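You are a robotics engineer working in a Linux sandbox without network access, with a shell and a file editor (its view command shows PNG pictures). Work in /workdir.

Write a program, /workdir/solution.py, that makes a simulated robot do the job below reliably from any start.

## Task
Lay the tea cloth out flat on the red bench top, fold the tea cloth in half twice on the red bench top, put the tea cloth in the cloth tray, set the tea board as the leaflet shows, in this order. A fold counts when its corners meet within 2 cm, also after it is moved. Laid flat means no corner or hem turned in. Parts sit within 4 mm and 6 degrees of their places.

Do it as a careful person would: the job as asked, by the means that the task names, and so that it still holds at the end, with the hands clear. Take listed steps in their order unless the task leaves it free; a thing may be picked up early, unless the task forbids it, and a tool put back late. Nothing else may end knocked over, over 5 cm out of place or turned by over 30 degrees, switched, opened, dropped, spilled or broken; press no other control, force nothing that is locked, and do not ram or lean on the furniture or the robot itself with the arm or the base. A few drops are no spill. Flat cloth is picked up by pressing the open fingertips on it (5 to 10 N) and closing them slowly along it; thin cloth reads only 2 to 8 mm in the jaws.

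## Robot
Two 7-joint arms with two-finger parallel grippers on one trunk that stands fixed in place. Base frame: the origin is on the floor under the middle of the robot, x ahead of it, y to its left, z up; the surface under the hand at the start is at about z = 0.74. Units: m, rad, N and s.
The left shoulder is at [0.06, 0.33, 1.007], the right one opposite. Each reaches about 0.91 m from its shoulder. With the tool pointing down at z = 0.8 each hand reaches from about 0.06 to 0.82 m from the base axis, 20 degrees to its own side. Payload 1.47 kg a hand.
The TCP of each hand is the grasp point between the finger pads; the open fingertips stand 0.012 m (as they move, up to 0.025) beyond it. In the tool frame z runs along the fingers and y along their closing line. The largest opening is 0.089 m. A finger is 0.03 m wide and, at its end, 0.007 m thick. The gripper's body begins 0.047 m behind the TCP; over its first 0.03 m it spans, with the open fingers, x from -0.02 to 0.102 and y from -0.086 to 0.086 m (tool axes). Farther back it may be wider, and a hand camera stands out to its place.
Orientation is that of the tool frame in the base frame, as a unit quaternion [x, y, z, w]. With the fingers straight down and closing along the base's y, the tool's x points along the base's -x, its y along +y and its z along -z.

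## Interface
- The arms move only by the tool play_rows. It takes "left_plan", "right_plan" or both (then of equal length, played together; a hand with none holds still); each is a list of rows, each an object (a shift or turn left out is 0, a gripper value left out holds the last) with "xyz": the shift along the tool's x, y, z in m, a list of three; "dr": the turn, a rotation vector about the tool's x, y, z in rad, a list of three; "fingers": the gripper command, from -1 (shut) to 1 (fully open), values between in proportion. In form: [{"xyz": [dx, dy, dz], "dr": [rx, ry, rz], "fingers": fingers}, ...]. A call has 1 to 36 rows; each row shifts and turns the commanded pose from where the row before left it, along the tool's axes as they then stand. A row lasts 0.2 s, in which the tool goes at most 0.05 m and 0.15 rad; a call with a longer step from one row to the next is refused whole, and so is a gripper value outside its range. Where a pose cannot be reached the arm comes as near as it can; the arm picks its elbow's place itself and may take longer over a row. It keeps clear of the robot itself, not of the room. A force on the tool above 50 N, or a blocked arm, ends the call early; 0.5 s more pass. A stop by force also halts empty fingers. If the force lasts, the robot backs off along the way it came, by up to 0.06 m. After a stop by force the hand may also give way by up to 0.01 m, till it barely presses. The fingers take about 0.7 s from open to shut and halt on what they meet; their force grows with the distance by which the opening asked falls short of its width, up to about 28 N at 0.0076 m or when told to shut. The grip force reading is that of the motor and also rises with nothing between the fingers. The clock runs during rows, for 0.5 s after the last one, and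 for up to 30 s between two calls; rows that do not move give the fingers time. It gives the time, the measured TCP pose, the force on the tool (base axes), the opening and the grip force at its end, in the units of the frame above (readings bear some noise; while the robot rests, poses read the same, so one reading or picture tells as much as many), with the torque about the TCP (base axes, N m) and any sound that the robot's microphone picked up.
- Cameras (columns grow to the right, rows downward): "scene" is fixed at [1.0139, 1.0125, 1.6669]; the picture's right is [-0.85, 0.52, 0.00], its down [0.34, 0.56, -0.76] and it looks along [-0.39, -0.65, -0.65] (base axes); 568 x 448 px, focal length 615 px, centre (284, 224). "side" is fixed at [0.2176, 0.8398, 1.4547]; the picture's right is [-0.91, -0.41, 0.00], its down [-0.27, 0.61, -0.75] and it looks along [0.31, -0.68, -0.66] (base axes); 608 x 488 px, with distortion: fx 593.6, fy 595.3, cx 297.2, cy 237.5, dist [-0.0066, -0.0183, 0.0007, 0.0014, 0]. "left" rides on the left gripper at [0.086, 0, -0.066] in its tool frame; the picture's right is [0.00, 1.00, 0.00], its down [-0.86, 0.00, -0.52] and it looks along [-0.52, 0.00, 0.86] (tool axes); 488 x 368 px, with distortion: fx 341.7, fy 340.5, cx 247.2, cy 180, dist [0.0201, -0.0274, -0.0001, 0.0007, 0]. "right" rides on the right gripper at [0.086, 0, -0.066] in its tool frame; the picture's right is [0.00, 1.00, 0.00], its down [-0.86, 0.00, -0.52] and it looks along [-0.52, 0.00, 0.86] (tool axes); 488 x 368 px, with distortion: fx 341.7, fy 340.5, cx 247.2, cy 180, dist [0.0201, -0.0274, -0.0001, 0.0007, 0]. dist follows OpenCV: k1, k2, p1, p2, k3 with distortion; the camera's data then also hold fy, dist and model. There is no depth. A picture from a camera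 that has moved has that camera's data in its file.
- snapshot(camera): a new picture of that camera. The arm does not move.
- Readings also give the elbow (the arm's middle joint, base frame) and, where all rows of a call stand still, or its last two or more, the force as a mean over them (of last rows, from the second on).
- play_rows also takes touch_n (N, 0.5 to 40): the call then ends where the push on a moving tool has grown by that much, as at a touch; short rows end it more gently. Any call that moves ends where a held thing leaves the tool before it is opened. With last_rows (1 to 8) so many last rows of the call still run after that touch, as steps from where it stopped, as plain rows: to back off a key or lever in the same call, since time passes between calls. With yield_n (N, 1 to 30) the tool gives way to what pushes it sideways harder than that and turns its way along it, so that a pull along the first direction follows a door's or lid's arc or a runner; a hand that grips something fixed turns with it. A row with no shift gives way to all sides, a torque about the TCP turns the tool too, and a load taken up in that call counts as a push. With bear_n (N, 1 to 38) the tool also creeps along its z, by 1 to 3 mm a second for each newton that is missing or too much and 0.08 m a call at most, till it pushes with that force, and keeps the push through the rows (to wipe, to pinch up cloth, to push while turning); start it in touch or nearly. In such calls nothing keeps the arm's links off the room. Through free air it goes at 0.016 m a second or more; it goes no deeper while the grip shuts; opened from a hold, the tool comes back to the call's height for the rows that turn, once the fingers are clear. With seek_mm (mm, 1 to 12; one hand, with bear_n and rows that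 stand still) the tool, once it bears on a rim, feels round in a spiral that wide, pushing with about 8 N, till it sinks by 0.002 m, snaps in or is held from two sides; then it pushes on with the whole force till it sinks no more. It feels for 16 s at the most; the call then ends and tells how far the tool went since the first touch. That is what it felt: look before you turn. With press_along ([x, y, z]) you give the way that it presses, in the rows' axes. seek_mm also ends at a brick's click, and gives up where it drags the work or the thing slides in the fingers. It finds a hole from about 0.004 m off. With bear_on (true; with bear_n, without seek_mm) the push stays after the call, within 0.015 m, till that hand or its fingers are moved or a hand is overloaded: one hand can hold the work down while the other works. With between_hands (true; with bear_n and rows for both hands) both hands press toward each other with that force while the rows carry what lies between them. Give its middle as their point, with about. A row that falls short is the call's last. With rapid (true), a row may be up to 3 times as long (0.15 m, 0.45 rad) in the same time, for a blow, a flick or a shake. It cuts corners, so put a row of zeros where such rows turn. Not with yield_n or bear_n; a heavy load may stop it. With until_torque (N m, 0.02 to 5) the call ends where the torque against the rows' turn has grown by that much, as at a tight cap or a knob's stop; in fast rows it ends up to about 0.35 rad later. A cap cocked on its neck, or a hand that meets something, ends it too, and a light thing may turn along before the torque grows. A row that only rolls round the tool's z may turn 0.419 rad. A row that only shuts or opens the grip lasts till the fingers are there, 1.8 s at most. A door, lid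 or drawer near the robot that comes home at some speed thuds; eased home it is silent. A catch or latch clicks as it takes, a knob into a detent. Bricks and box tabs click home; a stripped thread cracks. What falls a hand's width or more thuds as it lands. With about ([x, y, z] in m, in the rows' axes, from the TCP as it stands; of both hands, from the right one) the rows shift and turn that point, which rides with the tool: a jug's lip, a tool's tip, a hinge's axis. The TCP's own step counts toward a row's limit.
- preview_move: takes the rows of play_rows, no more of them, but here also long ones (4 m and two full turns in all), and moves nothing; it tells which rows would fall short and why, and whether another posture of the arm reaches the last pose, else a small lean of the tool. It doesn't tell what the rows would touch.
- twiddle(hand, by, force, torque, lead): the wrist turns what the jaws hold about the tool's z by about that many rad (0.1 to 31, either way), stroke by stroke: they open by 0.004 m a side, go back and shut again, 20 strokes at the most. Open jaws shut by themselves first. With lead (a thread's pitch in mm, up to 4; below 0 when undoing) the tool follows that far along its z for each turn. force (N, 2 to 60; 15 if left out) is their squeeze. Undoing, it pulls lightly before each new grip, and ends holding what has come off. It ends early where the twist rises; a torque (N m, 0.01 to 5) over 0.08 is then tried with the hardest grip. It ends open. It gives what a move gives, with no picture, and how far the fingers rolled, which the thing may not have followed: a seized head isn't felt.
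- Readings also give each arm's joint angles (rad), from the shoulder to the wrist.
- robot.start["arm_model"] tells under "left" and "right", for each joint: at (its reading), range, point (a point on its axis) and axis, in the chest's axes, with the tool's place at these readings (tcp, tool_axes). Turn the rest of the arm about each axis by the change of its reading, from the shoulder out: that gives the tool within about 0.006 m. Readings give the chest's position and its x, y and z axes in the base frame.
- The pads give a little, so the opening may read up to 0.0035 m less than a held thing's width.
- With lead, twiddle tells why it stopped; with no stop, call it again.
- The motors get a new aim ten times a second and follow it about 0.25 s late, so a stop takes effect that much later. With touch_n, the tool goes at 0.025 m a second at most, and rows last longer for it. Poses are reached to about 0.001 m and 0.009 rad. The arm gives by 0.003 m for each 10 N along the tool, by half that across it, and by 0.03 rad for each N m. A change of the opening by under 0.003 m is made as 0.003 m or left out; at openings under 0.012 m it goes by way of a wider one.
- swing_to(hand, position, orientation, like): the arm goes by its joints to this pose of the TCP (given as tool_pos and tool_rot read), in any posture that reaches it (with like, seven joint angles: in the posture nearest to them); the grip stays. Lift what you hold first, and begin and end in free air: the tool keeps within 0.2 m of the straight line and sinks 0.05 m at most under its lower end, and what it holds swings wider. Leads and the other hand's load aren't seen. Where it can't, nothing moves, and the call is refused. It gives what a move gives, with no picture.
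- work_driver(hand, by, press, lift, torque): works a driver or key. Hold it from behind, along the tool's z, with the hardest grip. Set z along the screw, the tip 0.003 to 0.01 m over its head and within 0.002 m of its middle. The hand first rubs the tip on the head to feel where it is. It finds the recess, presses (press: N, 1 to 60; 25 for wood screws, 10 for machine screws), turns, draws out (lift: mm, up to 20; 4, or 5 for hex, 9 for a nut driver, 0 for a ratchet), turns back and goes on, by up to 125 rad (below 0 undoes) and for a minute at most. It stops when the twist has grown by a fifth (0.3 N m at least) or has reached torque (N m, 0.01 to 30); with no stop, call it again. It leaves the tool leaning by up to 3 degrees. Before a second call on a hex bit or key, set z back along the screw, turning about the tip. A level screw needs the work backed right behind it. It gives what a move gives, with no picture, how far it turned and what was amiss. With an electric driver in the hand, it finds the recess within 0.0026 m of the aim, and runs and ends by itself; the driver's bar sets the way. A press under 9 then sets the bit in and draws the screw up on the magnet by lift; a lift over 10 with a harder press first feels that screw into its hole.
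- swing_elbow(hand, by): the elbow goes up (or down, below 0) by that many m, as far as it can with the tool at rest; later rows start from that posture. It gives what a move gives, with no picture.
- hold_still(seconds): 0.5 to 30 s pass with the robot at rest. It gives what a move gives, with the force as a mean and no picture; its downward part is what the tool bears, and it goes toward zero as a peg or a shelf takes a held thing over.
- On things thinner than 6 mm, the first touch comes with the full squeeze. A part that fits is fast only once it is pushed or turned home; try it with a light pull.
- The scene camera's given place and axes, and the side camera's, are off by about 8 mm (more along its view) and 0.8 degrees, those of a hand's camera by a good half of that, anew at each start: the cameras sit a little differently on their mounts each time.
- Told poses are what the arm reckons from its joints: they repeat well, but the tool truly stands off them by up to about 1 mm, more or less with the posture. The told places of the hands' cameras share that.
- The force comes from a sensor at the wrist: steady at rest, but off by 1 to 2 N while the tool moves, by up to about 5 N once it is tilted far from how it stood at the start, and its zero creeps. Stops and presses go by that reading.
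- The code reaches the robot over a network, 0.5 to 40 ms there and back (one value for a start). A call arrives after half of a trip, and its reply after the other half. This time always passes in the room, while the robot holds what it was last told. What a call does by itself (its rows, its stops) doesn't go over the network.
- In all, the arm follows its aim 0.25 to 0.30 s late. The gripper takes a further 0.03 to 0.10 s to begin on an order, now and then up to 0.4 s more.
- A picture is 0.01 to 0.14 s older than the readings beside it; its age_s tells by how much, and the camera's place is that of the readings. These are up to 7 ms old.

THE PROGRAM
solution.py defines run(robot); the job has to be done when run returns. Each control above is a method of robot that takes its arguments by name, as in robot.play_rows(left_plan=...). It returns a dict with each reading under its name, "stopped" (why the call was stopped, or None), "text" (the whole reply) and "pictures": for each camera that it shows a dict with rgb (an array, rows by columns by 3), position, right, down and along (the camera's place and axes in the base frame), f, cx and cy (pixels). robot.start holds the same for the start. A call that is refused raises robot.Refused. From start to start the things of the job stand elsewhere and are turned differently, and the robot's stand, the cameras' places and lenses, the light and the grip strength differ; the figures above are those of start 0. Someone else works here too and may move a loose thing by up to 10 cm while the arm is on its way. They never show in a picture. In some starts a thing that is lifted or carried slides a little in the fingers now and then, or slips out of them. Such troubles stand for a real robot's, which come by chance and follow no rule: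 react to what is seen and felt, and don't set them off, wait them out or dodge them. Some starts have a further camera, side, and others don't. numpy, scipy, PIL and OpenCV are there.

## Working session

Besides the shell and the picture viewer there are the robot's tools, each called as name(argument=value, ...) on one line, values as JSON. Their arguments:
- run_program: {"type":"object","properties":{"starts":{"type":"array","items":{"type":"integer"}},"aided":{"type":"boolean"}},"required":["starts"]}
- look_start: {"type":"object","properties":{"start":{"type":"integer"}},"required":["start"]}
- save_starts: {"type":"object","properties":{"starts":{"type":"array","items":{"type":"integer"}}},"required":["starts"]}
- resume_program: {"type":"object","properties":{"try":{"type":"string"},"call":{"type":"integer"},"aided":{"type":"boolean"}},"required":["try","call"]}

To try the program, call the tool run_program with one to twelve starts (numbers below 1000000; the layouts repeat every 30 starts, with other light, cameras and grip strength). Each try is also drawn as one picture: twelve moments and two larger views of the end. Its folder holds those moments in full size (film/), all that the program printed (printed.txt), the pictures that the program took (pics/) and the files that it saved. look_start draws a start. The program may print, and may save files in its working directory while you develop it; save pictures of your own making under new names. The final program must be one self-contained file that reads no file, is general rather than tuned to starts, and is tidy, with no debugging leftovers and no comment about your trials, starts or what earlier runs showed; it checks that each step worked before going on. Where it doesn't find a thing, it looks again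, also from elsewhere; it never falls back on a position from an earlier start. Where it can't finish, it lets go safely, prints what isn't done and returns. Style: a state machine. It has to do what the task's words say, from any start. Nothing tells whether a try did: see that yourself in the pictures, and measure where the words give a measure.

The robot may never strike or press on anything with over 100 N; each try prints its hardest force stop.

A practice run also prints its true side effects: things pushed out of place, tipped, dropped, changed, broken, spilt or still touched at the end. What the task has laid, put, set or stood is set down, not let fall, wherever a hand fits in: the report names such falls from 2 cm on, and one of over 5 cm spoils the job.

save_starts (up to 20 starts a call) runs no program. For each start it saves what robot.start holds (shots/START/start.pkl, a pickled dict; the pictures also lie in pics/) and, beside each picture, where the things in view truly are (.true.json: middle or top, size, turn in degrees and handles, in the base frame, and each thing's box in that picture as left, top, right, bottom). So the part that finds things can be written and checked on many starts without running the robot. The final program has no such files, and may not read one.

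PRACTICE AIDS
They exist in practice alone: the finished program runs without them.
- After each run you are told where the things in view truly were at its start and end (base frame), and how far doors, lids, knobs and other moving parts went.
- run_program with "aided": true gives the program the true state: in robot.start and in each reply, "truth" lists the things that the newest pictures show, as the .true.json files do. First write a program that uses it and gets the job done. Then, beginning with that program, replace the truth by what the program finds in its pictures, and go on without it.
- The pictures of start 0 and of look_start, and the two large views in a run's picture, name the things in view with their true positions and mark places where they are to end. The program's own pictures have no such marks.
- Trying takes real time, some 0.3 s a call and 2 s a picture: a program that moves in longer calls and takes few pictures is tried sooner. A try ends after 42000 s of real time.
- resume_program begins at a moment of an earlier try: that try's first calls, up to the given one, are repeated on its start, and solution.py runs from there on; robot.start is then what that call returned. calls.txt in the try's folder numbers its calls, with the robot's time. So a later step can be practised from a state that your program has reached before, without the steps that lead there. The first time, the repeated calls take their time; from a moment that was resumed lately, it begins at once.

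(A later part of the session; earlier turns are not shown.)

```bash
cd /workdir && sed -n 1,400p dev/m_cloth.py
```

```text
CLOTH_SIDE = 0.295
SHUT_TIP = tip_length(0.003)
PLEAT = 0.055
HEM_INSET = 0.014
BLUNT = 0.0105


def tips_at(hand, xy, height, yaw, lean=(0, 0)):
    """The pose with the shut fingertips at a height over a place of the bench."""
    return pose_at(hand, above(xy, height), yaw, lean, beyond=SHUT_TIP)


def outline_of(mask, grid):
    """The edge of a region, anticlockwise, as points 2 mm apart."""
    found = cv2.findContours(mask.astype(np.uint8), cv2.RETR_EXTERNAL, cv2.CHAIN_APPROX_NONE)[0]
    edge = max(found, key=len)[:, 0, ::-1].astype(float)
    edge = grid.low + grid.cell * ndimage.gaussian_filter1d(edge, 1.5, axis=0, mode="wrap")
    edge = np.vstack([edge, edge[:1]])
    run = np.r_[0, np.cumsum(norm(np.diff(edge, axis=0)))]
    even = np.arange(0, run[-1], 0.002)
    edge = np.c_[np.interp(even, run, edge[:, 0]), np.interp(even, run, edge[:, 1])]
    return edge if cv2.contourArea(edge.astype(np.float32), True) > 0 else edge[::-1]


def fit_line(points):
    way = np.linalg.svd(points - points.mean(0), full_matrices=False)[2][0]
    return points.mean(0), way * np.sign(way @ (points[-1] - points[0]) + 1e-12)


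def crossing(first, second):
    (p, e), (q, f) = first, second
    return p + e * np.linalg.solve(np.c_[e, -f], q - p)[0]


Hem = namedtuple("Hem", "way length")
Corner = namedtuple("Corner", "at hems skew index")


def corners_of(edge):
    """The corners of an outline, with the straight edges that leave them."""
    ahead, behind = np.roll(edge, -9, 0) - edge, np.roll(edge, 9, 0) - edge
    bend = np.arctan2(ahead[:, 0] * behind[:, 1] - ahead[:, 1] * behind[:, 0], (ahead * behind).sum(1)) % (2 * PI)
    corners = []
    for i in np.flatnonzero((bend == ndimage.minimum_filter1d(bend, 15, mode="wrap")) & (bend < 2.3)):
        lines, hems = [], []
        for way in (1, -1):
            points = edge[(i + way * np.arange(160)) % len(edge)]
            count = 10
            while count < 159:
                sag = (points[3:count + 1] - points[3]) @ across(unit(points[count + 1] - points[3]))
                if abs(sag).max() > 0.003 + 0.00005 * count:
                    break
                count += 1
            lines.append(fit_line(points[3:min(count, 36)]))
            hems.append(Hem(lines[-1][1], count * 0.002))
        angle = np.arccos(np.clip(hems[0].way @ hems[1].way, -1, 1))
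        if 0.5 < angle < 2.3:
            tip = crossing(*lines)
            corners.append(Corner(tip if norm(tip - edge[i]) < 0.008 else edge[i], hems, abs(angle - PI / 2), i))
    return corners


def quad_of(edge):
    """The four corners that the straight sides of a roughly rectangular outline make."""
    box = cv2.boxPoints(cv2.minAreaRect((edge * 1000).astype(np.float32))) / 1000
    lines = []
    for p, q in zip(box, np.roll(box, -1, 0)):
        along, off = (edge - p) @ unit(q - p) / norm(q - p), abs((edge - p) @ across(unit(q - p)))
        points = edge[(along > 0.1) & (along < 0.9) & (off < 0.03)]
        lines.append(fit_line(points if len(points) >= 10 else np.array([p, q])))
    return np.array([crossing(lines[i - 1], lines[i]) for i in range(4)])


class Sight:
    """The cloth as it lies in a picture."""

    def __init__(self, view, grid, allowed, level):
        image, shown = view.plan(grid, BENCH_Z + level, view.tints())
        mask = shown & allowed & (image[..., 0] > 0.3) & (image[..., 1] > -0.17) & (image[..., 2] > -0.9)
        mask = ndimage.binary_opening(ndimage.binary_closing(mask, iterations=2))
        mask = largest(ndimage.binary_fill_holes(mask))
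        self.area = mask.sum() * grid.cell ** 2
        if self.area < 0.004:
            raise Trouble("the cloth is not in view")
        self.edge = outline_of(mask, grid)
        self.centre = grid.points()[mask].mean(0)
        depth = ndimage.distance_transform_edt(mask)
        self.core = grid.points()[depth > 0.8 * depth.max()]
        room = ndimage.distance_transform_edt(shown & allowed) * grid.cell
        self.corners = [c for c in corners_of(self.edge) if grid.sample(room, c.at) > 0.004]
        self.quad = quad_of(self.edge)
        self.sides = norm(self.quad - np.roll(self.quad, 1, 0))
        self.middles = (self.quad + np.roll(self.quad, 1, 0)) / 2
        self.tips, self.cuts = map(np.array, zip(*[self.corner_near(i) for i in range(4)]))

    def corner_near(self, i):
        """Where the hems at a corner of the quad meet, and how far short of that the cloth ends."""
        corner = self.quad[i]
        out = unit(unit(corner - self.quad[i - 1]) + unit(corner - self.quad[i - 3]))
        at = np.argmax(self.edge @ out)
        lines = [fit_line(self.edge[(at + way * np.arange(14, 34)) % len(self.edge)]) for way in (1, -1)]
        if abs(lines[0][1] @ lines[1][1]) > 0.6:
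            return self.edge[at], 0.05
        tip = crossing(*lines)
        return tip, (tip - self.edge[at]) @ out

    def dent(self):
        """How far the outline falls back from the quad, away from its corners."""
        inward = np.array([(self.edge - p) @ across(unit(q - p)) for p, q in zip(self.quad, np.roll(self.quad, -1, 0))])
        return abs(inward).min(0)[norm(self.edge[:, None] - self.quad).min(1) > 0.02].max()

    def open_share(self):
        return self.area / CLOTH_SIDE ** 2

    def is_flat(self):
        return self.open_share() > 0.97 and self.sides.min() > 0.285 and self.cuts.max() < BLUNT and self.dent() < 0.008

    def is_stack(self):
        return 0.12 < self.sides.min() and self.sides.max() < 0.175 and self.dent() < 0.02

    def best_hem(self):
        """The two corners that most likely end a whole hem, or None."""
        best = (-np.inf, None)
        for i, p in enumerate(self.corners):
            for q in self.corners[:i]:
                length, way = norm(q.at - p.at), unit(q.at - p.at)
                if 0.24 < length < 0.315 and min(max(h.way @ way for h in p.hems), max(-h.way @ way for h in q.hems)) > 0.9:
                    score = sum(min(h.length, 0.15) for h in p.hems + q.hems) - 0.5 * (p.skew + q.skew) - 8 * max(0.288 - length, 0)
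                    best = max(best, (score, (p, q)), key=lambda option: option[0])
        return best[1]

    def corner_pairs(self):
        """Pairs of corners that a slack hem may join, the likelier ones first."""
        pairs = []
        for p, q in permutations(self.corners, 2):
            path = np.roll(self.edge, -p.index, 0)[:(q.index - p.index) % len(self.edge) + 1]
            if len(path) < 165 and norm(q.at - p.at) > 0.11:
                sag = (path - p.at) @ across(unit(q.at - p.at))
                pairs.append((max(p.skew, q.skew) - 30 * sag.max(), (p, q)))
        return [pair for _, pair in sorted(pairs, key=lambda option: option[0])]


def side_bearing(hand):
    """The way in which a hand faces the cloth that hangs from the other."""
    return -SIDE[hand] * (PI / 2 - 0.2)


def hanging_mask(view):
    """The cloth that hangs into a picture taken from the side."""
    image = view.tints()
    mask = (image[..., 0] > 0.25) & (image[..., 1] > -0.15) & (view.clear > 0)
    return ndimage.binary_opening(ndimage.binary_closing(mask, iterations=2))


def hung_at(pose, offsets):
    """Where points of a hanging cloth are, given from the fingertips and turning with the hand."""
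    return pose[:3] + SHUT_TIP * rotation(pose)[:, 2] + offsets @ Rot.from_euler("z", pose[3]).as_matrix().T


def tip_from_views(views, clear):
    """The low point of a hanging cloth at which most pictures show a tip before the clear bench."""
    cells = np.mgrid[-0.14:0.14:0.004, -0.14:0.14:0.004, 0.012:0.13:0.004].reshape(3, -1).T
    offsets = cells - [0, 0, hung_at(views[-1][1], np.zeros(3))[2] - BENCH_Z]
    votes = np.zeros(len(cells))
    for view, pose in views:
        mask = hanging_mask(view)
        under = cv2.dilate(np.roll(mask, 1, 0).astype(np.uint8), np.ones((10, 21), np.uint8), anchor=(10, 9))
        tips = np.argwhere(mask & (under == 0))[:, ::-1]
        tips = tips[clear(view.ground(tips, BENCH_Z))] if len(tips) else tips
        pixels = view.project(hung_at(pose, offsets))
        if len(tips):
            votes += np.exp(-spatial.KDTree(tips).query(pixels, distance_upper_bound=30)[0] ** 2 / 200)
        votes -= np.minimum(lookup(ndimage.distance_transform_edt(~mask & (view.clear > 0)), pixels) / 20, 1) ** 2
    best = np.argmax(np.where(votes > 1.3, votes - 20 * cells[:, 2], -np.inf))
    dbg(log, "votes", votes[best], cells[best])
    return offsets[best] if votes[best] > 1.3 else None


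def lay_track(length, drag):
    """How far a hand still has to go, and its height, as it lays down what hangs from it."""
    arc = [(1.0, 1.0, 1.0), (0.66, 0.79, 0.5), (0.24, 0.39, 0.3), (0.06, 0.16, 0.2)]
    return ([(length + drag + 0.025, length + 0.025)]
            + [(length * far + drag * share, length * high) for far, high, share in arc] + [(0, 0.01)])


class Cloth:
    """Looks at the cloth, pinches it and lets it go."""

    def __init__(self, arms, bench):
        self.arms, self.bench = arms, bench
        self.inward = {}

    def look(self, hand, at, distance=0.5, level=0.002, within=None):
        grid = Grid(at - 0.3, at + 0.3, 0.0015)
        self.arms.move({hand: view_pose(above(at - [0.06 * distance, 0], 0), distance, PI, hand=hand)}, width=OPEN)
        view = self.arms.view(hand)
        sight = Sight(view, grid, within.distance(grid.points()) < 0.04 if within else self.bench.open_cells(grid), level)
        dbg(show_sight, self, view, sight, grid)
        return sight

    def retire(self, hands):
        self.arms.move({hand: [self.arms.pose(hand) + [0, 0, 0.08, 0, 0, 0], self.arms.rest[hand]] for hand in hands})
        self.arms.park(hands)

    def holds(self, hand):
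        return 0.0006 < self.arms.width(hand) < 0.012

    def let_go(self):
        """Lays down whatever hangs from the hands, and takes them away."""
        arms, zone = self.arms, self.bench.zone
        holders = [hand for hand in HANDS if self.holds(hand) and arms.tip(hand)[2] > BENCH_Z + 0.04]
        away = [hand for hand in HANDS if hand not in holders and norm(arms.pose(hand)[:3] - arms.rest[hand][:3]) > 0.03]
        for hand in away:
            arms.grip([hand], np.clip(arms.width(hand) + 0.02, 0.05, OPEN))
        for hand in sorted(away, key=lambda hand: -arms.pose(hand)[0]):
            arms.shift([hand], [0, 0, max(BENCH_Z + 0.16 - arms.pose(hand)[2], 0)], step=0.02, rapid=False)
            arms.move({hand: arms.rest[hand]}, rapid=False)
        if holders:
            arms.move({hand: [tips_at(hand, zone + [far, SIDE[hand] * 0.1], high, arms.pose(hand)[3])
                              for far, high in ((0.05, 0.3), (0.02, 0.15), (-0.1, 0.03))] for hand in holders}, step=0.03, rapid=False)
            arms.grip(holders, 0.05)
            arms.shift(holders, [0, 0, 0.05], step=0.02, rapid=False)
            self.retire(holders)

    def grip_yaw(self, hand, place, way, turn=None):
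        """The yaw for jaws that close along a way; with a turn, they are to lay out the cloth afterwards."""
        ends = [] if turn is None else [self.bench.zone + [x, SIDE[hand] * 0.15] for x in (-0.15, 0.15)]
        changes = np.array([0] + [turn + easy_yaw(hand, place) - easy_yaw(hand, end) for end in ends])

        def cost(yaw):
            strain = abs(twist(hand, place, yaw) + changes).max()
            facing = heading(yaw + (turn or 0))
            distances, heights = self.bench.surroundings(place - 0.09 * heading(yaw))
            return (max(strain, 2.2) + 10 * max(strain - 2.8, 0) + max(facing[1] * SIDE[hand], 0) + 0.05 * facing[0]
                    + 100 * max(0.045 - distances[heights > 0.07].min(), 0))
        return min((angle_of(way) + PI / 2, angle_of(way) - PI / 2), key=cost)

    def strain(self, places, yaws):
        """How hard it is for both hands to work at these places at once."""
        gap = min(arm_gap({hand: tips_at(hand, places[hand], z, yaws[hand]) for hand in HANDS}) for z in (0, 0.12))
        return 10 * sum(max(reach(hand, places[hand]) - 0.66, 0) for hand in HANDS) + 100 * max(0.01 - gap, 0)

    def pinch(self, grips, width, lead=1.0, lift=0.025):
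        """Gathers a pleat. Each hand's grip is the place of its outer finger, the way to its inner
        finger and its yaw; with a lead of 1 the inner finger stays put, with 0 both move alike."""
        arms = self.arms
        ways = {}
        for hand, (place, inward, yaw) in grips.items():
            middle = place + inward * (width / 2 + 0.0035)
            ways[hand] = [pose_at(hand, above(middle, z), yaw, beyond=tip_length(width)) for z in (0.12, 0.035)]
        arms.move(ways, width=width)
        for hand in grips:
            arms.shift([hand], [0, 0, BENCH_Z - 0.008 - arms.tip(hand)[2]], step=0.005, touch_n=3)
        self.inward.update({hand: rotation(arms.pose(hand)).T @ np.r_[grips[hand][1], 0] for hand in grips})
        self.slide_jaws(grips, np.r_[np.arange(width, 0.0125, -0.006), 0], lead, 9)
        arms.shift(grips, [0, 0, lift], step=0.0125)
        dbg(st, arms, "held", grips)
        if not all(self.holds(hand) for hand in grips):
            raise Trouble("the pinch holds no cloth")

    def slide_jaws(self, hands, widths, lead, force):
        plans = {hand: [{}, {}] + [{"fingers": finger_command(new), "xyz": (self.inward[hand] * lead * (old - new) / 2).tolist()}
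                                   for old, new in zip(widths, widths[1:])] + [{}] for hand in hands}
        self.arms.play(plans, bear_n=force)

    def unpinch(self, hands, width=PLEAT, lead=1.0, floor=0.002):
        """Presses the pleats down and draws them out again."""
        arms = self.arms
        arms.move({hand: arms.pose(hand) + [0, 0, BENCH_Z + floor - arms.tip(hand)[2], 0, 0, 0] for hand in hands}, step=0.01)
        self.slide_jaws(hands, np.r_[0.003, np.arange(0.012, width + 0.008, 0.006)], lead, 6)
        arms.shift(hands, [0, 0, 0.04], step=0.02, rapid=False)

    def slip_off(self, hand, width, *then):
        """Opens a hand a little and draws it back along its fingers."""
        arms = self.arms
        arms.grip([hand], width)
        pose = arms.pose(hand)
        arms.move({hand: [pose - np.r_[0.033 * rotation(pose)[:, 2], 0, 0, 0], *then]}, step=0.02)


class Spreader(Cloth):
    """Gets the cloth to lie flat."""

    def take_up(self, sight, turn):
        """Takes the cloth by the top of a heap, or else by a pleat, and lifts it. Returns the hand."""
        arms = self.arms
        place = sight.core[np.argmax(sight.core @ heading(turn))]
        hand = "left" if reach("left", place) < max(reach("right", place), 0.62) else "right"
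        arms.move({OTHER[hand]: arms.rest[OTHER[hand]]})
        if sight.open_share() < 0.6:
            arms.move({hand: [tips_at(hand, place, z, PI) for z in (0.13, 0.075)]}, width=0.04)
            arms.move({hand: tips_at(hand, place, 0.02, PI)}, step=0.005, touch_n=2)
            arms.grip([hand], 0)
            dbg(st, arms, "ridge", [hand])
        if not self.holds(hand):
            self.pinch({hand: (place - [0, 0.03], heading(PI / 2), PI)}, 0.06, 0)
        arms.move({hand: [tips_at(hand, place, 0.42, PI), self.hang(hand, 0.42)]}, step=0.03)
        return hand

    def set_heap(self, hand, place):
        self.arms.move({hand: [tips_at(hand, place, z, PI) for z in (0.42, 0.04)]}, step=0.03)
        self.arms.grip([hand], 0.05)
        self.arms.shift([hand], [0, 0, 0.05], step=0.02, rapid=False)
        self.retire([hand])

    def hang(self, holder, height, turn=0.0):
        """The pose in which a hand lets the cloth hang over the work place."""
        return tips_at(holder, self.bench.zone, height, easy_yaw(holder, self.bench.zone) + SIDE[holder] * turn)

    def hanging_tip(self, holder, height):
        """Turns the hanging cloth before the other hand's camera. Returns its lowest tip."""
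        arms, viewer, zone = self.arms, OTHER[holder], self.bench.zone
        post = view_pose(above(zone, 0.1), 0.36, side_bearing(viewer), -0.55)
        plane = np.mgrid[-0.12:0.12:0.004, 0.004:0.1:0.004]
        plane = above(zone, 0) + plane[0, ..., None] * np.r_[across(heading(post[3])), 0] + plane[1, ..., None] * [0, 0, 1]
        for _ in range(5):
            arms.move({holder: self.hang(holder, height, 2.0), viewer: post})
            view = arms.view(viewer, 0.8)
            cloth = lookup(hanging_mask(view), view.project(plane))
            lowest = plane[cloth][:, 2].min() - BENCH_Z if cloth.sum() > 20 else 0.145
            height = float(np.clip(height + 0.055 - lowest, 0.16, 0.47))
            if 0.006 < lowest < 0.1:
                break
        views = []
        for turn in np.linspace(2.0, -1.0, 6):
            arms.move({holder: self.hang(holder, height, turn)})
            views.append((arms.view(viewer, 0.6), arms.pose(holder)))
        tip = tip_from_views(views, lambda points: abs(points[:, :2] - zone).max(1) < 0.22)
        dbg(check_tip, self, views, tip)
        if tip is None:
            raise Trouble("no tip of the hanging cloth shows")
        return tip

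    def take_tip(self, holder, tip):
        """The free hand takes a hanging tip from the side, and the holder lets go. Returns who holds."""
        arms, taker = self.arms, OTHER[holder]
        length = -tip[2]
        way = heading(side_bearing(taker))
        ahead = np.r_[way, 0]
        pose = min((self.hang(holder, length + 0.13, turn) for turn in np.linspace(-1.0, 2.2, 17)),
                   key=lambda pose: hung_at(pose, tip) @ ahead + 0.005 * heading(pose[3])[1] * SIDE[holder])
        aim = hung_at(pose, tip) + [0, 0, 0.012]

        def sideways(point):
            return pose_at(taker, point, angle_of(way), way * (PI / 2 - 0.3), beyond=0.008)

        arms.move({holder: pose, taker: sideways(aim - 0.15 * ahead + [0, 0, 0.04])})
        arms.move({taker: sideways(aim - 0.06 * ahead)}, width=0.075)
        arms.move({taker: sideways(aim)}, step=0.02)
        arms.grip([taker], 0)
        dbg(st, arms, "air")
        if not self.holds(taker):
            arms.shift([taker], -0.15 * ahead + [0, 0, 0.04], width=OPEN)
            return holder
        span = max(0.75 * length, 0.1)
        arms.move({hand: tips_at(hand, self.bench.zone + [0, SIDE[hand] * span / 2], 0.4, -SIDE[hand] * PI / 2, [0, -SIDE[hand] * 0.45])
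                   for hand in HANDS}, step=0.03)
        arms.grip([holder], OPEN)
        arms.shift([holder], [0, SIDE[holder] * 0.15, 0.03])
        return taker

    def look_past(self, holder):
        """Looks at the cloth with the free hand, and returns the corners that show."""
        corners = self.look(OTHER[holder], self.bench.zone - [0, SIDE[holder] * 0.03]).corners
        if not corners:
            raise Trouble("no corner of the cloth shows")
        return corners

    def hoist(self, holder):
        self.arms.move({holder: self.hang(holder, 0.44), OTHER[holder]: self.arms.rest[OTHER[holder]]})
        if self.arms.askew(holder):
            self.arms.swing(holder, self.hang(holder, 0.44))
        if not self.holds(holder):
            raise Trouble("the cloth has left the hand")

    def lay_kite(self, holder, length, turn):
        """Lays down what hangs from one hand, so that its lowest corner trails flat. Returns that corner."""
        bench, side = self.bench, SIDE[holder]
        end = np.array([max(bench.zone[0] - 0.2, bench.near + 0.01), bench.zone[1] + side * 0.15])
        while reach(holder, end) < 0.29:
            end[0] += 0.005
        depth = min(bench.far - 0.04, bench.zone[0] + 0.2) - end[0]
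        trail = heading(-side * max(np.arccos(min(depth / (length + 0.07), 1)), 0.5))
        poses = [tips_at(holder, end + trail * far, high, -side * (PI / 2 + turn)) for far, high in lay_track(length, 0.045)]
        self.hoist(holder)
        self.arms.move({holder: poses[0]})
        self.arms.move({holder: poses[1:]}, step=0.03)
        return max(self.look_past(holder), key=lambda corner: corner.at @ trail)

    def pinch_hem(self, hand, corner, hem, width, skip=0.0):
        """Pinches along a hem while the other hand holds the cloth."""
        way, other = corner.hems[hem].way, corner.hems[1 - hem].way
        place = corner.at + way * (0.008 + skip) + HEM_INSET * unit(other - way * (other @ way))
        turn = wrap(PI / 2 - angle_of(SIDE[hand] * (place + way * width - self.arms.tip(OTHER[hand])[:2])))
        self.pinch({hand: (place, way, self.grip_yaw(hand, place, way, turn))}, width)

    def side_corner(self, holder):
        """The corner that lies a hem's length from a hand, and the number of that hem; or None."""
        held, found = self.arms.tip(holder)[:2], []
        for corner in self.look_past(holder):
```

```bash
cd /workdir && sed -n 401,760p dev/m_cloth.py
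```

```text
            aims = [hem.way @ unit(held - corner.at) for hem in corner.hems]
            hem = int(np.argmax(aims))
            if (0.2 < norm(held - corner.at) < 0.325 and corner.skew < 0.35 and aims[hem] > 0.8
                    and corner.hems[hem].length > 0.07 and corner.hems[1 - hem].length > 0.025):
                found.append((corner, hem))
        return max(found, key=lambda option: option[0].at[0], default=None)

    def open_kite(self, holder, length, turn, least):
        """From a hold on one corner, lays the cloth out by a second one. Returns whether that one showed.
        It goes on only if the trailing corner has a straight hem of the least length."""
        hand = OTHER[holder]
        corner = self.lay_kite(holder, length, turn)
        hem = int(corner.hems[1].length > corner.hems[0].length)
        dbg(log, "kite", turn, [h.length for h in corner.hems])
        if corner.hems[hem].length < least:
            return False
        self.pinch_hem(hand, corner, hem, 0.07, np.clip(corner.hems[hem].length - 0.085, 0, 0.05))
        self.lay_pair(1, 0.255, 0.42, holder)
        self.unpinch([hand])
        self.retire([hand])
        found = self.side_corner(holder)
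        if not found:
            return False
        corner, hem = found
        self.pinch_hem(hand, corner, hem, PLEAT)
        self.lay_pair(-1, 0.29, 0.32, holder, SIDE[holder] * 0.04)
        self.arms.grip([holder], 0.05)
        self.retire([holder])
        self.unpinch([hand])
        self.retire([hand])
        return True

    def stretch(self, most):
        arms = self.arms
        apart = arms.tip("left") - arms.tip("right")
        arms.move({hand: arms.pose(hand) + np.r_[SIDE[hand] * unit(apart) * (most - norm(apart)) / 2, 0, 0, 0] for hand in HANDS},
                  step=0.005, touch_n=1.5)
        dbg(log, "stretch", norm(apart), norm(arms.tip("left") - arms.tip("right")))
        return norm(arms.tip("left") - arms.tip("right"))

    def lay_pair(self, trail, length, most, holder=None, aside=0.0, tilt=0.0):
        """Lifts what both hands hold, squares it to the robot and lays it down, trailing to +x or -x. A holder has
        a corner, not a pleat. With a tilt the fingers lean after the cloth, and stay above the bench."""
        arms, zone = self.arms, self.bench.zone
        apart = (arms.tip("left") - arms.tip("right"))[:2]
        middle = (arms.tip("left") + arms.tip("right"))[:2] / 2
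        turn = wrap(PI / 2 - angle_of(apart))
        yaws = {hand: arms.pose(hand)[3] for hand in HANDS}
        turns = {hand: twist(hand, zone, -SIDE[hand] * PI / 2) - twist(hand, zone, yaws[hand]) if hand == holder else turn for hand in HANDS}

        def both(centre, high, span, done, lean):
            line = heading(angle_of(apart) + done * turn)
            return {hand: tips_at(hand, centre + SIDE[hand] * line * span / 2, high, yaws[hand] + done * turns[hand],
                                  -SIDE[hand] * lean * line + [trail * tilt * done, 0]) for hand in HANDS}

        def follow(stages, step):
            arms.move({hand: [stage[hand] for stage in stages] for hand in HANDS}, step=step)

        def crowding(end):
            places = [end + [0, SIDE[hand] * (most - 0.04 + 0.1 * (hand != holder)) / 2] for hand in HANDS]
            return max(0.025 - self.bench.surroundings(places)[0].min(), 0)

        x = max(zone[0] - trail * (CLOTH_SIDE / 2 - HEM_INSET), 0.28)
        end = min((np.array([x, zone[1] + aside + shift]) for shift in (0, 0.02, -0.02, 0.04, -0.04, 0.06, -0.06)), key=crowding)
        room = self.bench.far - 0.03 - end[0] if trail > 0 else end[0] - 0.2
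        track = lay_track(length, np.clip(room - length - 0.025, 0.01, 0.05))
        start, top = end + [trail * track[0][0], 0], track[0][1] + 0.02
        span = min(norm(apart) - 0.005, 0.29)
        lifted = middle + 0.6 * (zone - middle)
        follow([both(middle, 0.08, span, 0, 0.1), both(lifted, top, span, 0, 0.2)]
               + [both(lifted + done * (start - lifted), top, span, done, 0.2) for done in (0.25, 0.5, 0.75, 1)], 0.035)
        span = self.stretch(most) - 0.004
        follow([both(end + [trail * far, 0], high, span, 1, 0.2 * min(high / 0.1, 1)) for far, high in track[:-1]]
               + ([] if tilt else [both(end, 0.028, span, 1, 0), both(end, 0.006, span - 0.03, 1, 0)]), 0.03)

    def drag(self, ways, width):
        """Presses each hand on the cloth at the first of its poses, and takes it through the others."""
        arms = self.arms
        arms.move({hand: [way[0] + [0, 0, z, 0, 0, 0] for z in (0.14, 0.05)] for hand, way in ways.items()}, width=width)
        for hand in ways:
            arms.shift([hand], [0, 0, -0.063], step=0.005, touch_n=3)
        dbg(st, arms, "pressed", list(ways))
        if max(arms.tip(hand)[2] for hand in ways) > BENCH_Z + 0.025:
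            raise Trouble("something hard lies under the cloth")
        arms.move({hand: way + np.array([0, 0, arms.pose(hand)[2] - way[0][2], 0, 0, 0]) for hand, way in ways.items()}, step=0.015, bear_n=5)
        dbg(st, arms, "drawn", list(ways))
        self.lift_off(list(ways))

    def lift_off(self, hands):
        """Takes hands off the cloth, slowly at first."""
        self.arms.nudge({hand: [np.array([0, 0, z]) for z in (0.0007,) * 5 + (0.01, 0.02)] for hand in hands})
        self.retire(hands)

    def slide_heap(self, sight):
        """Slides the cloth as it lies to the work place. Returns whether the way was free."""
        by = self.bench.zone - sight.centre
        place = sight.core[np.argmax(sight.core @ by)]
        hand = "left" if reach("left", place) < max(reach("right", place), 0.62) else "right"
        way = [tips_at(hand, place + share * by, 0.003, PI) for share in np.linspace(0, 1, 7)]
        dbg(log, "slide", by, self.bench.gaps(way, 0.03).min())
        if self.bench.gaps(way, 0.03).min() < 0.015:
            return False
        self.drag({hand: way}, 0.03)
        return True

    def draw_ways(self, left, right, body):
        """The cost and each hand's poses for drawing two corners apart and square to the robot, in the work place."""
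        left, right = (corner.at + 0.02 * unit(corner.hems[0].way + corner.hems[1].way) for corner in (left, right))
        middle, turn = (left + right) / 2, wrap(PI / 2 - angle_of(left - right))
        end = self.bench.zone + [0.11 * np.sign(across(left - right) @ (body - middle)), 0]
        shares = np.linspace(0, 1, 7)
        spans = np.maximum(np.interp(shares, [0, 0.4, 1], [0, 0.24, 0.275]), norm(left - right))

        def way(hand, offset):
            poses = []
            for share, span in zip(shares, spans):
                inward = -SIDE[hand] * turned(unit(left - right), share * turn)
                spot, yaw = middle + share * (end - middle) - inward * span / 2, angle_of(inward) + offset
                lean = tips_at(hand, spot, 0, yaw, 0.3 * inward)[4:]
                poses.append(tips_at(hand, spot + 0.008 * unit(lean), 0.003, yaw, lean))
            twists = np.unwrap([twist(hand, pose, pose[3]) for pose in poses])
            return (0.3 * abs(offset) + 10 * max(abs(twists).max() - 2.6, 0) + 5 * max(norm(poses[0][4:]) - 0.5, 0)
                    + 1000 * max(0.012 - self.bench.gaps(poses, 0.014).min(), 0)), np.array(poses)

        costs, ways = zip(*[min((way(hand, offset) for offset in np.linspace(-1.5, 1.5, 7)), key=lambda option: option[0]) for hand in HANDS])
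        gap = min(arm_gap(dict(zip(HANDS, poses))) for poses in zip(*ways))
        return sum(costs) + 0.5 * abs(turn) + 300 * max(-gap, 0), dict(zip(HANDS, ways))

    def draw_hem(self, sight):
        """Presses on two corners and draws the hem between them straight. Returns whether it had room for that."""
        pairs = [sight.best_hem()] if sight.best_hem() else sight.corner_pairs()[:3]
        pairs = dbg(pick_pairs, self, sight, pairs)
        for pair in pairs:
            cost, ways = min((self.draw_ways(*ends, sight.centre) for ends in (pair, pair[::-1])), key=lambda option: option[0])
            dbg(log, "draw cost %.2f" % cost)
            if cost < 5:
                self.drag(ways, 0.014)
                return True
        return False

    def hem_grips(self, ends, body, skip):
        """How hard it is to pinch a hem near both its ends, the grips for that, and
        the way in which the cloth trails if it keeps the same face up."""
        options = []
        for left, right in (ends, ends[::-1]):
            line = unit(left - right)
            turn = wrap(PI / 2 - angle_of(line))
            side = np.sign(across(line) @ (body - left))
            places = {hand: corner + side * HEM_INSET * across(line) - SIDE[hand] * skip * line for hand, corner in zip(HANDS, (left, right))}
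            yaws = {hand: self.grip_yaw(hand, places[hand], line, turn) for hand in HANDS}
            grips = {hand: (places[hand], -SIDE[hand] * line, yaws[hand]) for hand in HANDS}
            options.append((0.5 * abs(turn) + self.strain({hand: places[hand] - SIDE[hand] * PLEAT * line for hand in HANDS}, yaws), grips, -side))
        dbg(log, "hem cost %.2f" % min(o[0] for o in options))
        return min(options, key=lambda option: option[0])

    def lay_anew(self, ends, body):
        """Takes the cloth by both ends of a hem and lays it out again."""
        _, grips, trail = self.hem_grips(ends, body, 0.008)
        self.pinch(grips, PLEAT)
        self.lay_pair(trail, 0.285, norm(self.arms.tip("left") - self.arms.tip("right")) + 0.03)
        self.unpinch(HANDS)
        self.retire(HANDS)

    def turn_over(self, sight):
        """Takes the far hem and lays the cloth toward the robot, so that a corner that was turned under comes on top."""
        far = np.argmax(sight.middles[:, 0])
        self.pinch(self.hem_grips((sight.quad[far], sight.quad[far - 1]), sight.centre, 0.015)[1], PLEAT)
        self.lay_pair(1, 0.285, norm(self.arms.tip("left") - self.arms.tip("right")) + 0.03, tilt=0.65)
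        self.arms.grip(HANDS, 0.025)
        self.arms.shift(HANDS, [-0.03, 0, 0.03], step=0.02, rapid=False)
        self.retire(HANDS)

    def pull_apart(self, tips, cuts):
        """Presses near two opposite corners and draws them apart. If one is blunt, that hand goes on,
        just clear of the cloth, and turns out the flap that may lie on top."""
        arms = self.arms
        insets = 0.035 + 2 * np.maximum(cuts - 0.005, 0)
        options = []
        for order in ((0, 1), (1, 0)):
            ends = dict(zip(HANDS, order))
            outward = {hand: unit(tips[end] - tips[1 - end]) for hand, end in ends.items()}
            places = {hand: tips[end] - insets[end] * outward[hand] for hand, end in ends.items()}
            yaws = {hand: self.grip_yaw(hand, places[hand], outward[hand]) for hand in HANDS}
            options.append((self.strain(places, yaws) - outward["left"][1], ends, outward, places, yaws))
        _, ends, outward, places, yaws = min(options, key=lambda option: option[0])
        arms.move({hand: [tips_at(hand, places[hand], z, yaws[hand]) for z in (0.1, 0.025)] for hand in HANDS}, width=0.014)
        for hand in HANDS:
            arms.shift([hand], [0, 0, -0.033], step=0.005, touch_n=2)
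        pull = np.clip(0.43 - norm(tips[0] - tips[1]), 0.014, 0.09) / 2
        count = int(pull / 0.004) + 1
        arms.nudge({hand: [np.zeros(3)] + [np.r_[outward[hand] * pull / count, 0]] * count for hand in HANDS}, bear_n=4)
        sweeper = max(HANDS, key=lambda hand: cuts[ends[hand]])
        dbg(st, arms, "pulled")
        if cuts[ends[sweeper]] > 0.008:
            count = int((insets[ends[sweeper]] - pull + 0.012) / 0.008) + 1
            arms.nudge({sweeper: [np.array([0, 0, 0.001])] * 3 + [np.r_[0.008 * outward[sweeper], 0]] * count})
            dbg(st, arms, "swept", [sweeper])
        self.lift_off(HANDS)

    def smooth(self, sight):
        """Draws out both diagonals, the one with the blunter corner last."""
        for i in sorted((0, 1), key=lambda i: sight.cuts[i::2].max()):
            self.pull_apart(sight.tips[i::2], sight.cuts[i::2])


class Folder(Cloth):
    """Folds the flat cloth and puts it away."""

    def fold_first(self, sight):
        """Lifts the middle line at both hems and lays the halves down together, keeping hold of it.
        Returns where the loose corners should lie."""
        arms = self.arms
        ends = {hand: sight.middles[np.argmax(SIDE[hand] * sight.middles[:, 1])] for hand in HANDS}
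        line = unit(ends["left"] - ends["right"])
        ends = {hand: ends[hand] - SIDE[hand] * 0.012 * line for hand in HANDS}
        way, todo = across(line), HANDS
        for aside in (0, 0.003, -0.003):
            self.pinch({hand: (ends[hand] + way * (aside - 0.0235), way, angle_of(-SIDE[hand] * line)) for hand in todo}, 0.04, 0, 0.01)
            todo = [hand for hand in todo if arms.width(hand) > 0.005]
            if not todo:
                break
            self.unpinch(todo, 0.04, 0)
        else:
            raise Trouble("the middle line does not come up cleanly")
        half = np.array([0, norm(ends["left"] - ends["right"]) / 2])
        track = lay_track(0.137, 0.03)
        ways = {}
        for hand in HANDS:
            lay = [tips_at(hand, self.bench.fold + SIDE[hand] * half - [far, 0], max(high, 0.02), -SIDE[hand] * PI / 2,
                           [-0.8 * (1 - (high - 0.01) / track[0][1]), 0]) for far, high in track]
            ways[hand] = [tips_at(hand, arms.tip(hand), 0.19, arms.pose(hand)[3]), lay[0] + [0, 0, 0.03, 0, 0, 0], *lay]
        arms.move({hand: way[:3] for hand, way in ways.items()}, step=0.03)
        arms.wait(0.5)
        arms.move({hand: way[3:] for hand, way in ways.items()}, step=0.02)
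        return self.bench.fold + np.array([[-0.129, -CLOTH_SIDE / 2], [-0.129, CLOTH_SIDE / 2]])

    def loose_corners(self, expected):
        """The loose corners at the right and the left end of the once-folded cloth."""
        corners = self.look("left", expected.mean(0) + [0.04, 0], 0.42).corners
        found = np.array([min([corner.at for corner in corners] + [place + 1], key=lambda at: norm(at - place)) for place in expected])
        dbg(log, "loose", found, "off", (found - expected) * 1000)
        if norm(found - expected).max() > 0.04:
            raise Trouble("the first fold is not clean")
        return found

    def fold_second(self, corners):
        """The left hand raises the fold, so that the right can take the short side by its faces and turn it over."""
        arms, chord, depth = self.arms, 0.074, 0.026
        self.slip_off("left", 0.016, tips_at("left", arms.tip("left") + [0.02, 0, 0], 0.12, -PI / 2))
        corners = self.loose_corners(corners)
        along = unit(corners[1] - corners[0])
        back = -across(along)

        def at(a, b):
            return corners[0] + a * along + b * back

        def ridge(a, b, high, lean=0.4):
            return tips_at("left", at(a, b), high, angle_of(-along), -0.5 * along - lean * back)

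        def side(a, high):
            return pose_at("right", above(at(a, 0.084), high), angle_of(-back) + 0.55, 0.8 * along, tip_length(0.04))

        arms.move({"left": ridge(0.117, 0.135, 0.14)}, width=0.045)
        arms.move({"right": tips_at("right", at(0.024, 0.107), 0.06, angle_of(along), -0.5 * back), "left": ridge(0.117, 0.135, 0.1)}, step=0.02)
        arms.move({"left": ridge(0.085, 0.11, 0.025)}, step=0.015)
        arms.grip(["left"], 0)
        dbg(st, arms, "ridge", ["left"])
        if not self.holds("left"):
            raise Trouble("the fold was missed")
        self.slip_off("right", 0.016, tips_at("right", at(-0.05, 0.13), 0.13, angle_of(along) + 0.3, 0.3 * along - 0.2 * back), side(-0.05, 0.1))
        arms.move({"left": ridge(0.091, 0.0975, 0.054)}, step=0.015)
        for low in (0.022, 0.018, 0.027):
            arms.move({"right": side(-0.04, 0.04)}, width=0.04)
            dbg(side_shot, arms, "right", "raised")
            arms.move({"right": [side(-0.02, low), side(depth, low)]}, step=0.01)
            arms.grip(["right"], 0)
            dbg(st, arms, "side", ["right"])
            if arms.width("right") > min(arms.width("left"), 0.0025) - 0.00025:
                break
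            arms.grip(["right"], 0.04)
            arms.move({"right": side(-0.02, low)}, step=0.01, rapid=False)
        else:
            raise Trouble("the short side was not taken whole")
        arms.move({"right": tips_at("right", at(depth, chord), 0.024, angle_of(-back), 0.7 * along), "left": ridge(0.077, 0.122, 0.018, 0.6)}, step=0.01)
        self.slip_off("left", 0.02, ridge(0.177, 0.14, 0.15, 0))
        corners = self.loose_corners(corners)
        along = unit(corners[1] - corners[0])
        back = -across(along)
        depth, chord = np.array([along, back]) @ (arms.tip("right")[:2] - corners[0]) + [0, 0.005]
        length = norm(corners[1] - corners[0]) + 0.45 * np.clip(0.033 - depth, -0.01, 0.025)
        dbg(log, "chord %.3f depth %.3f length %.3f" % (chord, depth, norm(corners[1] - corners[0])))
        arms.park(["left"])
        way = [tips_at("right", at(a, chord), high, angle_of(-back), lean * along) for a, high, lean in (
            (0.054, 0.05, 0.3), (0.11, 0.05, -0.24), (length - 0.09, 0.04, -0.4), (length - 0.031, 0.024, -0.4), (length - 0.011, 0.018, -0.4))]
        arms.move({"right": way}, step=0.02)
        self.slip_off("right", 0.02, tips_at("right", at(length + 0.012, chord), 0.1, angle_of(-back)))
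        self.retire(["right"])
        return at(0.75 * length, chord)

    def squeeze_edge(self, edge, way, yaw):
        """Takes all layers at an edge, with one finger on them and the other on the bench. Returns how far in it holds."""
        arms = self.arms
        for depth in (0.043, 0.05):
            width = depth + 0.008
            middle = edge + way * (depth - width / 2)
            arms.move({"left": [pose_at("left", above(middle, z), yaw, 0.1 * way, tip_length(width)) for z in (0.08, 0.035)]}, width=width)
            arms.shift(["left"], [0, 0, BENCH_Z - 0.008 - arms.tip("left")[2]], step=0.005, touch_n=3)
            self.inward["left"] = rotation(arms.pose("left")).T @ np.r_[way, 0]
            self.slide_jaws(["left"], np.r_[np.arange(width, 0.0125, -0.004), 0], 1, 7)
            dbg(st, arms, "shut", ["left"])
            arms.shift(["left"], [0, 0, 0.025], step=0.0125)
            dbg(st, arms, "edge", ["left"])
            if 0.0028 < arms.width("left") < 0.013:
                return depth
            self.unpinch(["left"], width, 1, 0.004)
        raise Trouble("the grip does not hold all layers")

    def stow(self, sight):
        """Takes the folded cloth by the edge of its first fold and draws it into the tray, with its hems trailing."""
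        arms, bench, tray = self.arms, self.bench, self.bench.tray
        centre, edge = sight.quad.mean(0), sight.middles[np.argmax(sight.middles[:, 0])]
        way = unit(sight.middles[np.argmin(sight.middles[:, 0])] - edge)

        def effort(option):
            yaw, turn = option
            trail = turned(way, turn)
            first = twist("left", centre, yaw)
            last = first + turn + easy_yaw("left", centre) - easy_yaw("left", tray.centre)
            poses = [tips_at("left", tray.centre + far * trail, high, yaw + turn, 0.1 * trail) for far, high in ((-0.04, 0.01), (0.13, 0.11))]
            distances, heights = bench.surroundings(tray.centre + 0.15 * trail)
            return (0.3 * abs(turn) + 0.1 * heading(yaw)[1] + 10 * max(abs(first) - 2.4, abs(last) - 2.4, 0)
                    + 10 * abs(poses[0][4:] @ trail - 0.1) + 3 * norm(poses[0][4:]) + 2 * norm(poses[1][4:])
                    + 50 * max(0.09 - distances[heights > 0.04].min(), 0) + 20 * max(0.08 - bench.inset(tray.centre + 0.15 * trail), 0))

        yaw, turn = min(((angle_of(way) + side * PI / 2, wrap(tray.yaw + k * PI / 2 - angle_of(way))) for side in (-1, 1) for k in range(4)), key=effort)
        arms.move({"left": tips_at("left", edge, 0.14, yaw)})
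        depth = self.squeeze_edge(edge, way, yaw)
        goal, trail, length = tray.centre + turned(edge + (depth - 0.007) * way - centre, turn), turned(way, turn), CLOTH_SIDE / 2 - depth
        lean = tips_at("left", goal - 0.02 * trail, 0, yaw + turn, 0.1 * trail)[4:]
        dbg(log, "stow yaw %.2f turn %.2f" % (yaw, turn), "lean", lean, "trail", trail)
        track = ((length + 0.07, length + 0.08), (length + 0.06, length + 0.005), (length + 0.005, length),
                 (0.66 * length + 0.01, 0.75 * length), (0.24 * length + 0.008, 0.4 * length), (0.06 * length, 0.025), (0, 0.014))
        arms.move({"left": [tips_at("left", arms.tip("left"), length + 0.08, yaw)]
                   + [tips_at("left", goal + far * trail, high, yaw + turn, lean) for far, high in track]}, step=0.025)
        dbg(st, arms, "in tray", ["left"])
        self.unpinch(["left"], depth + 0.004, 1, 0.009)
```

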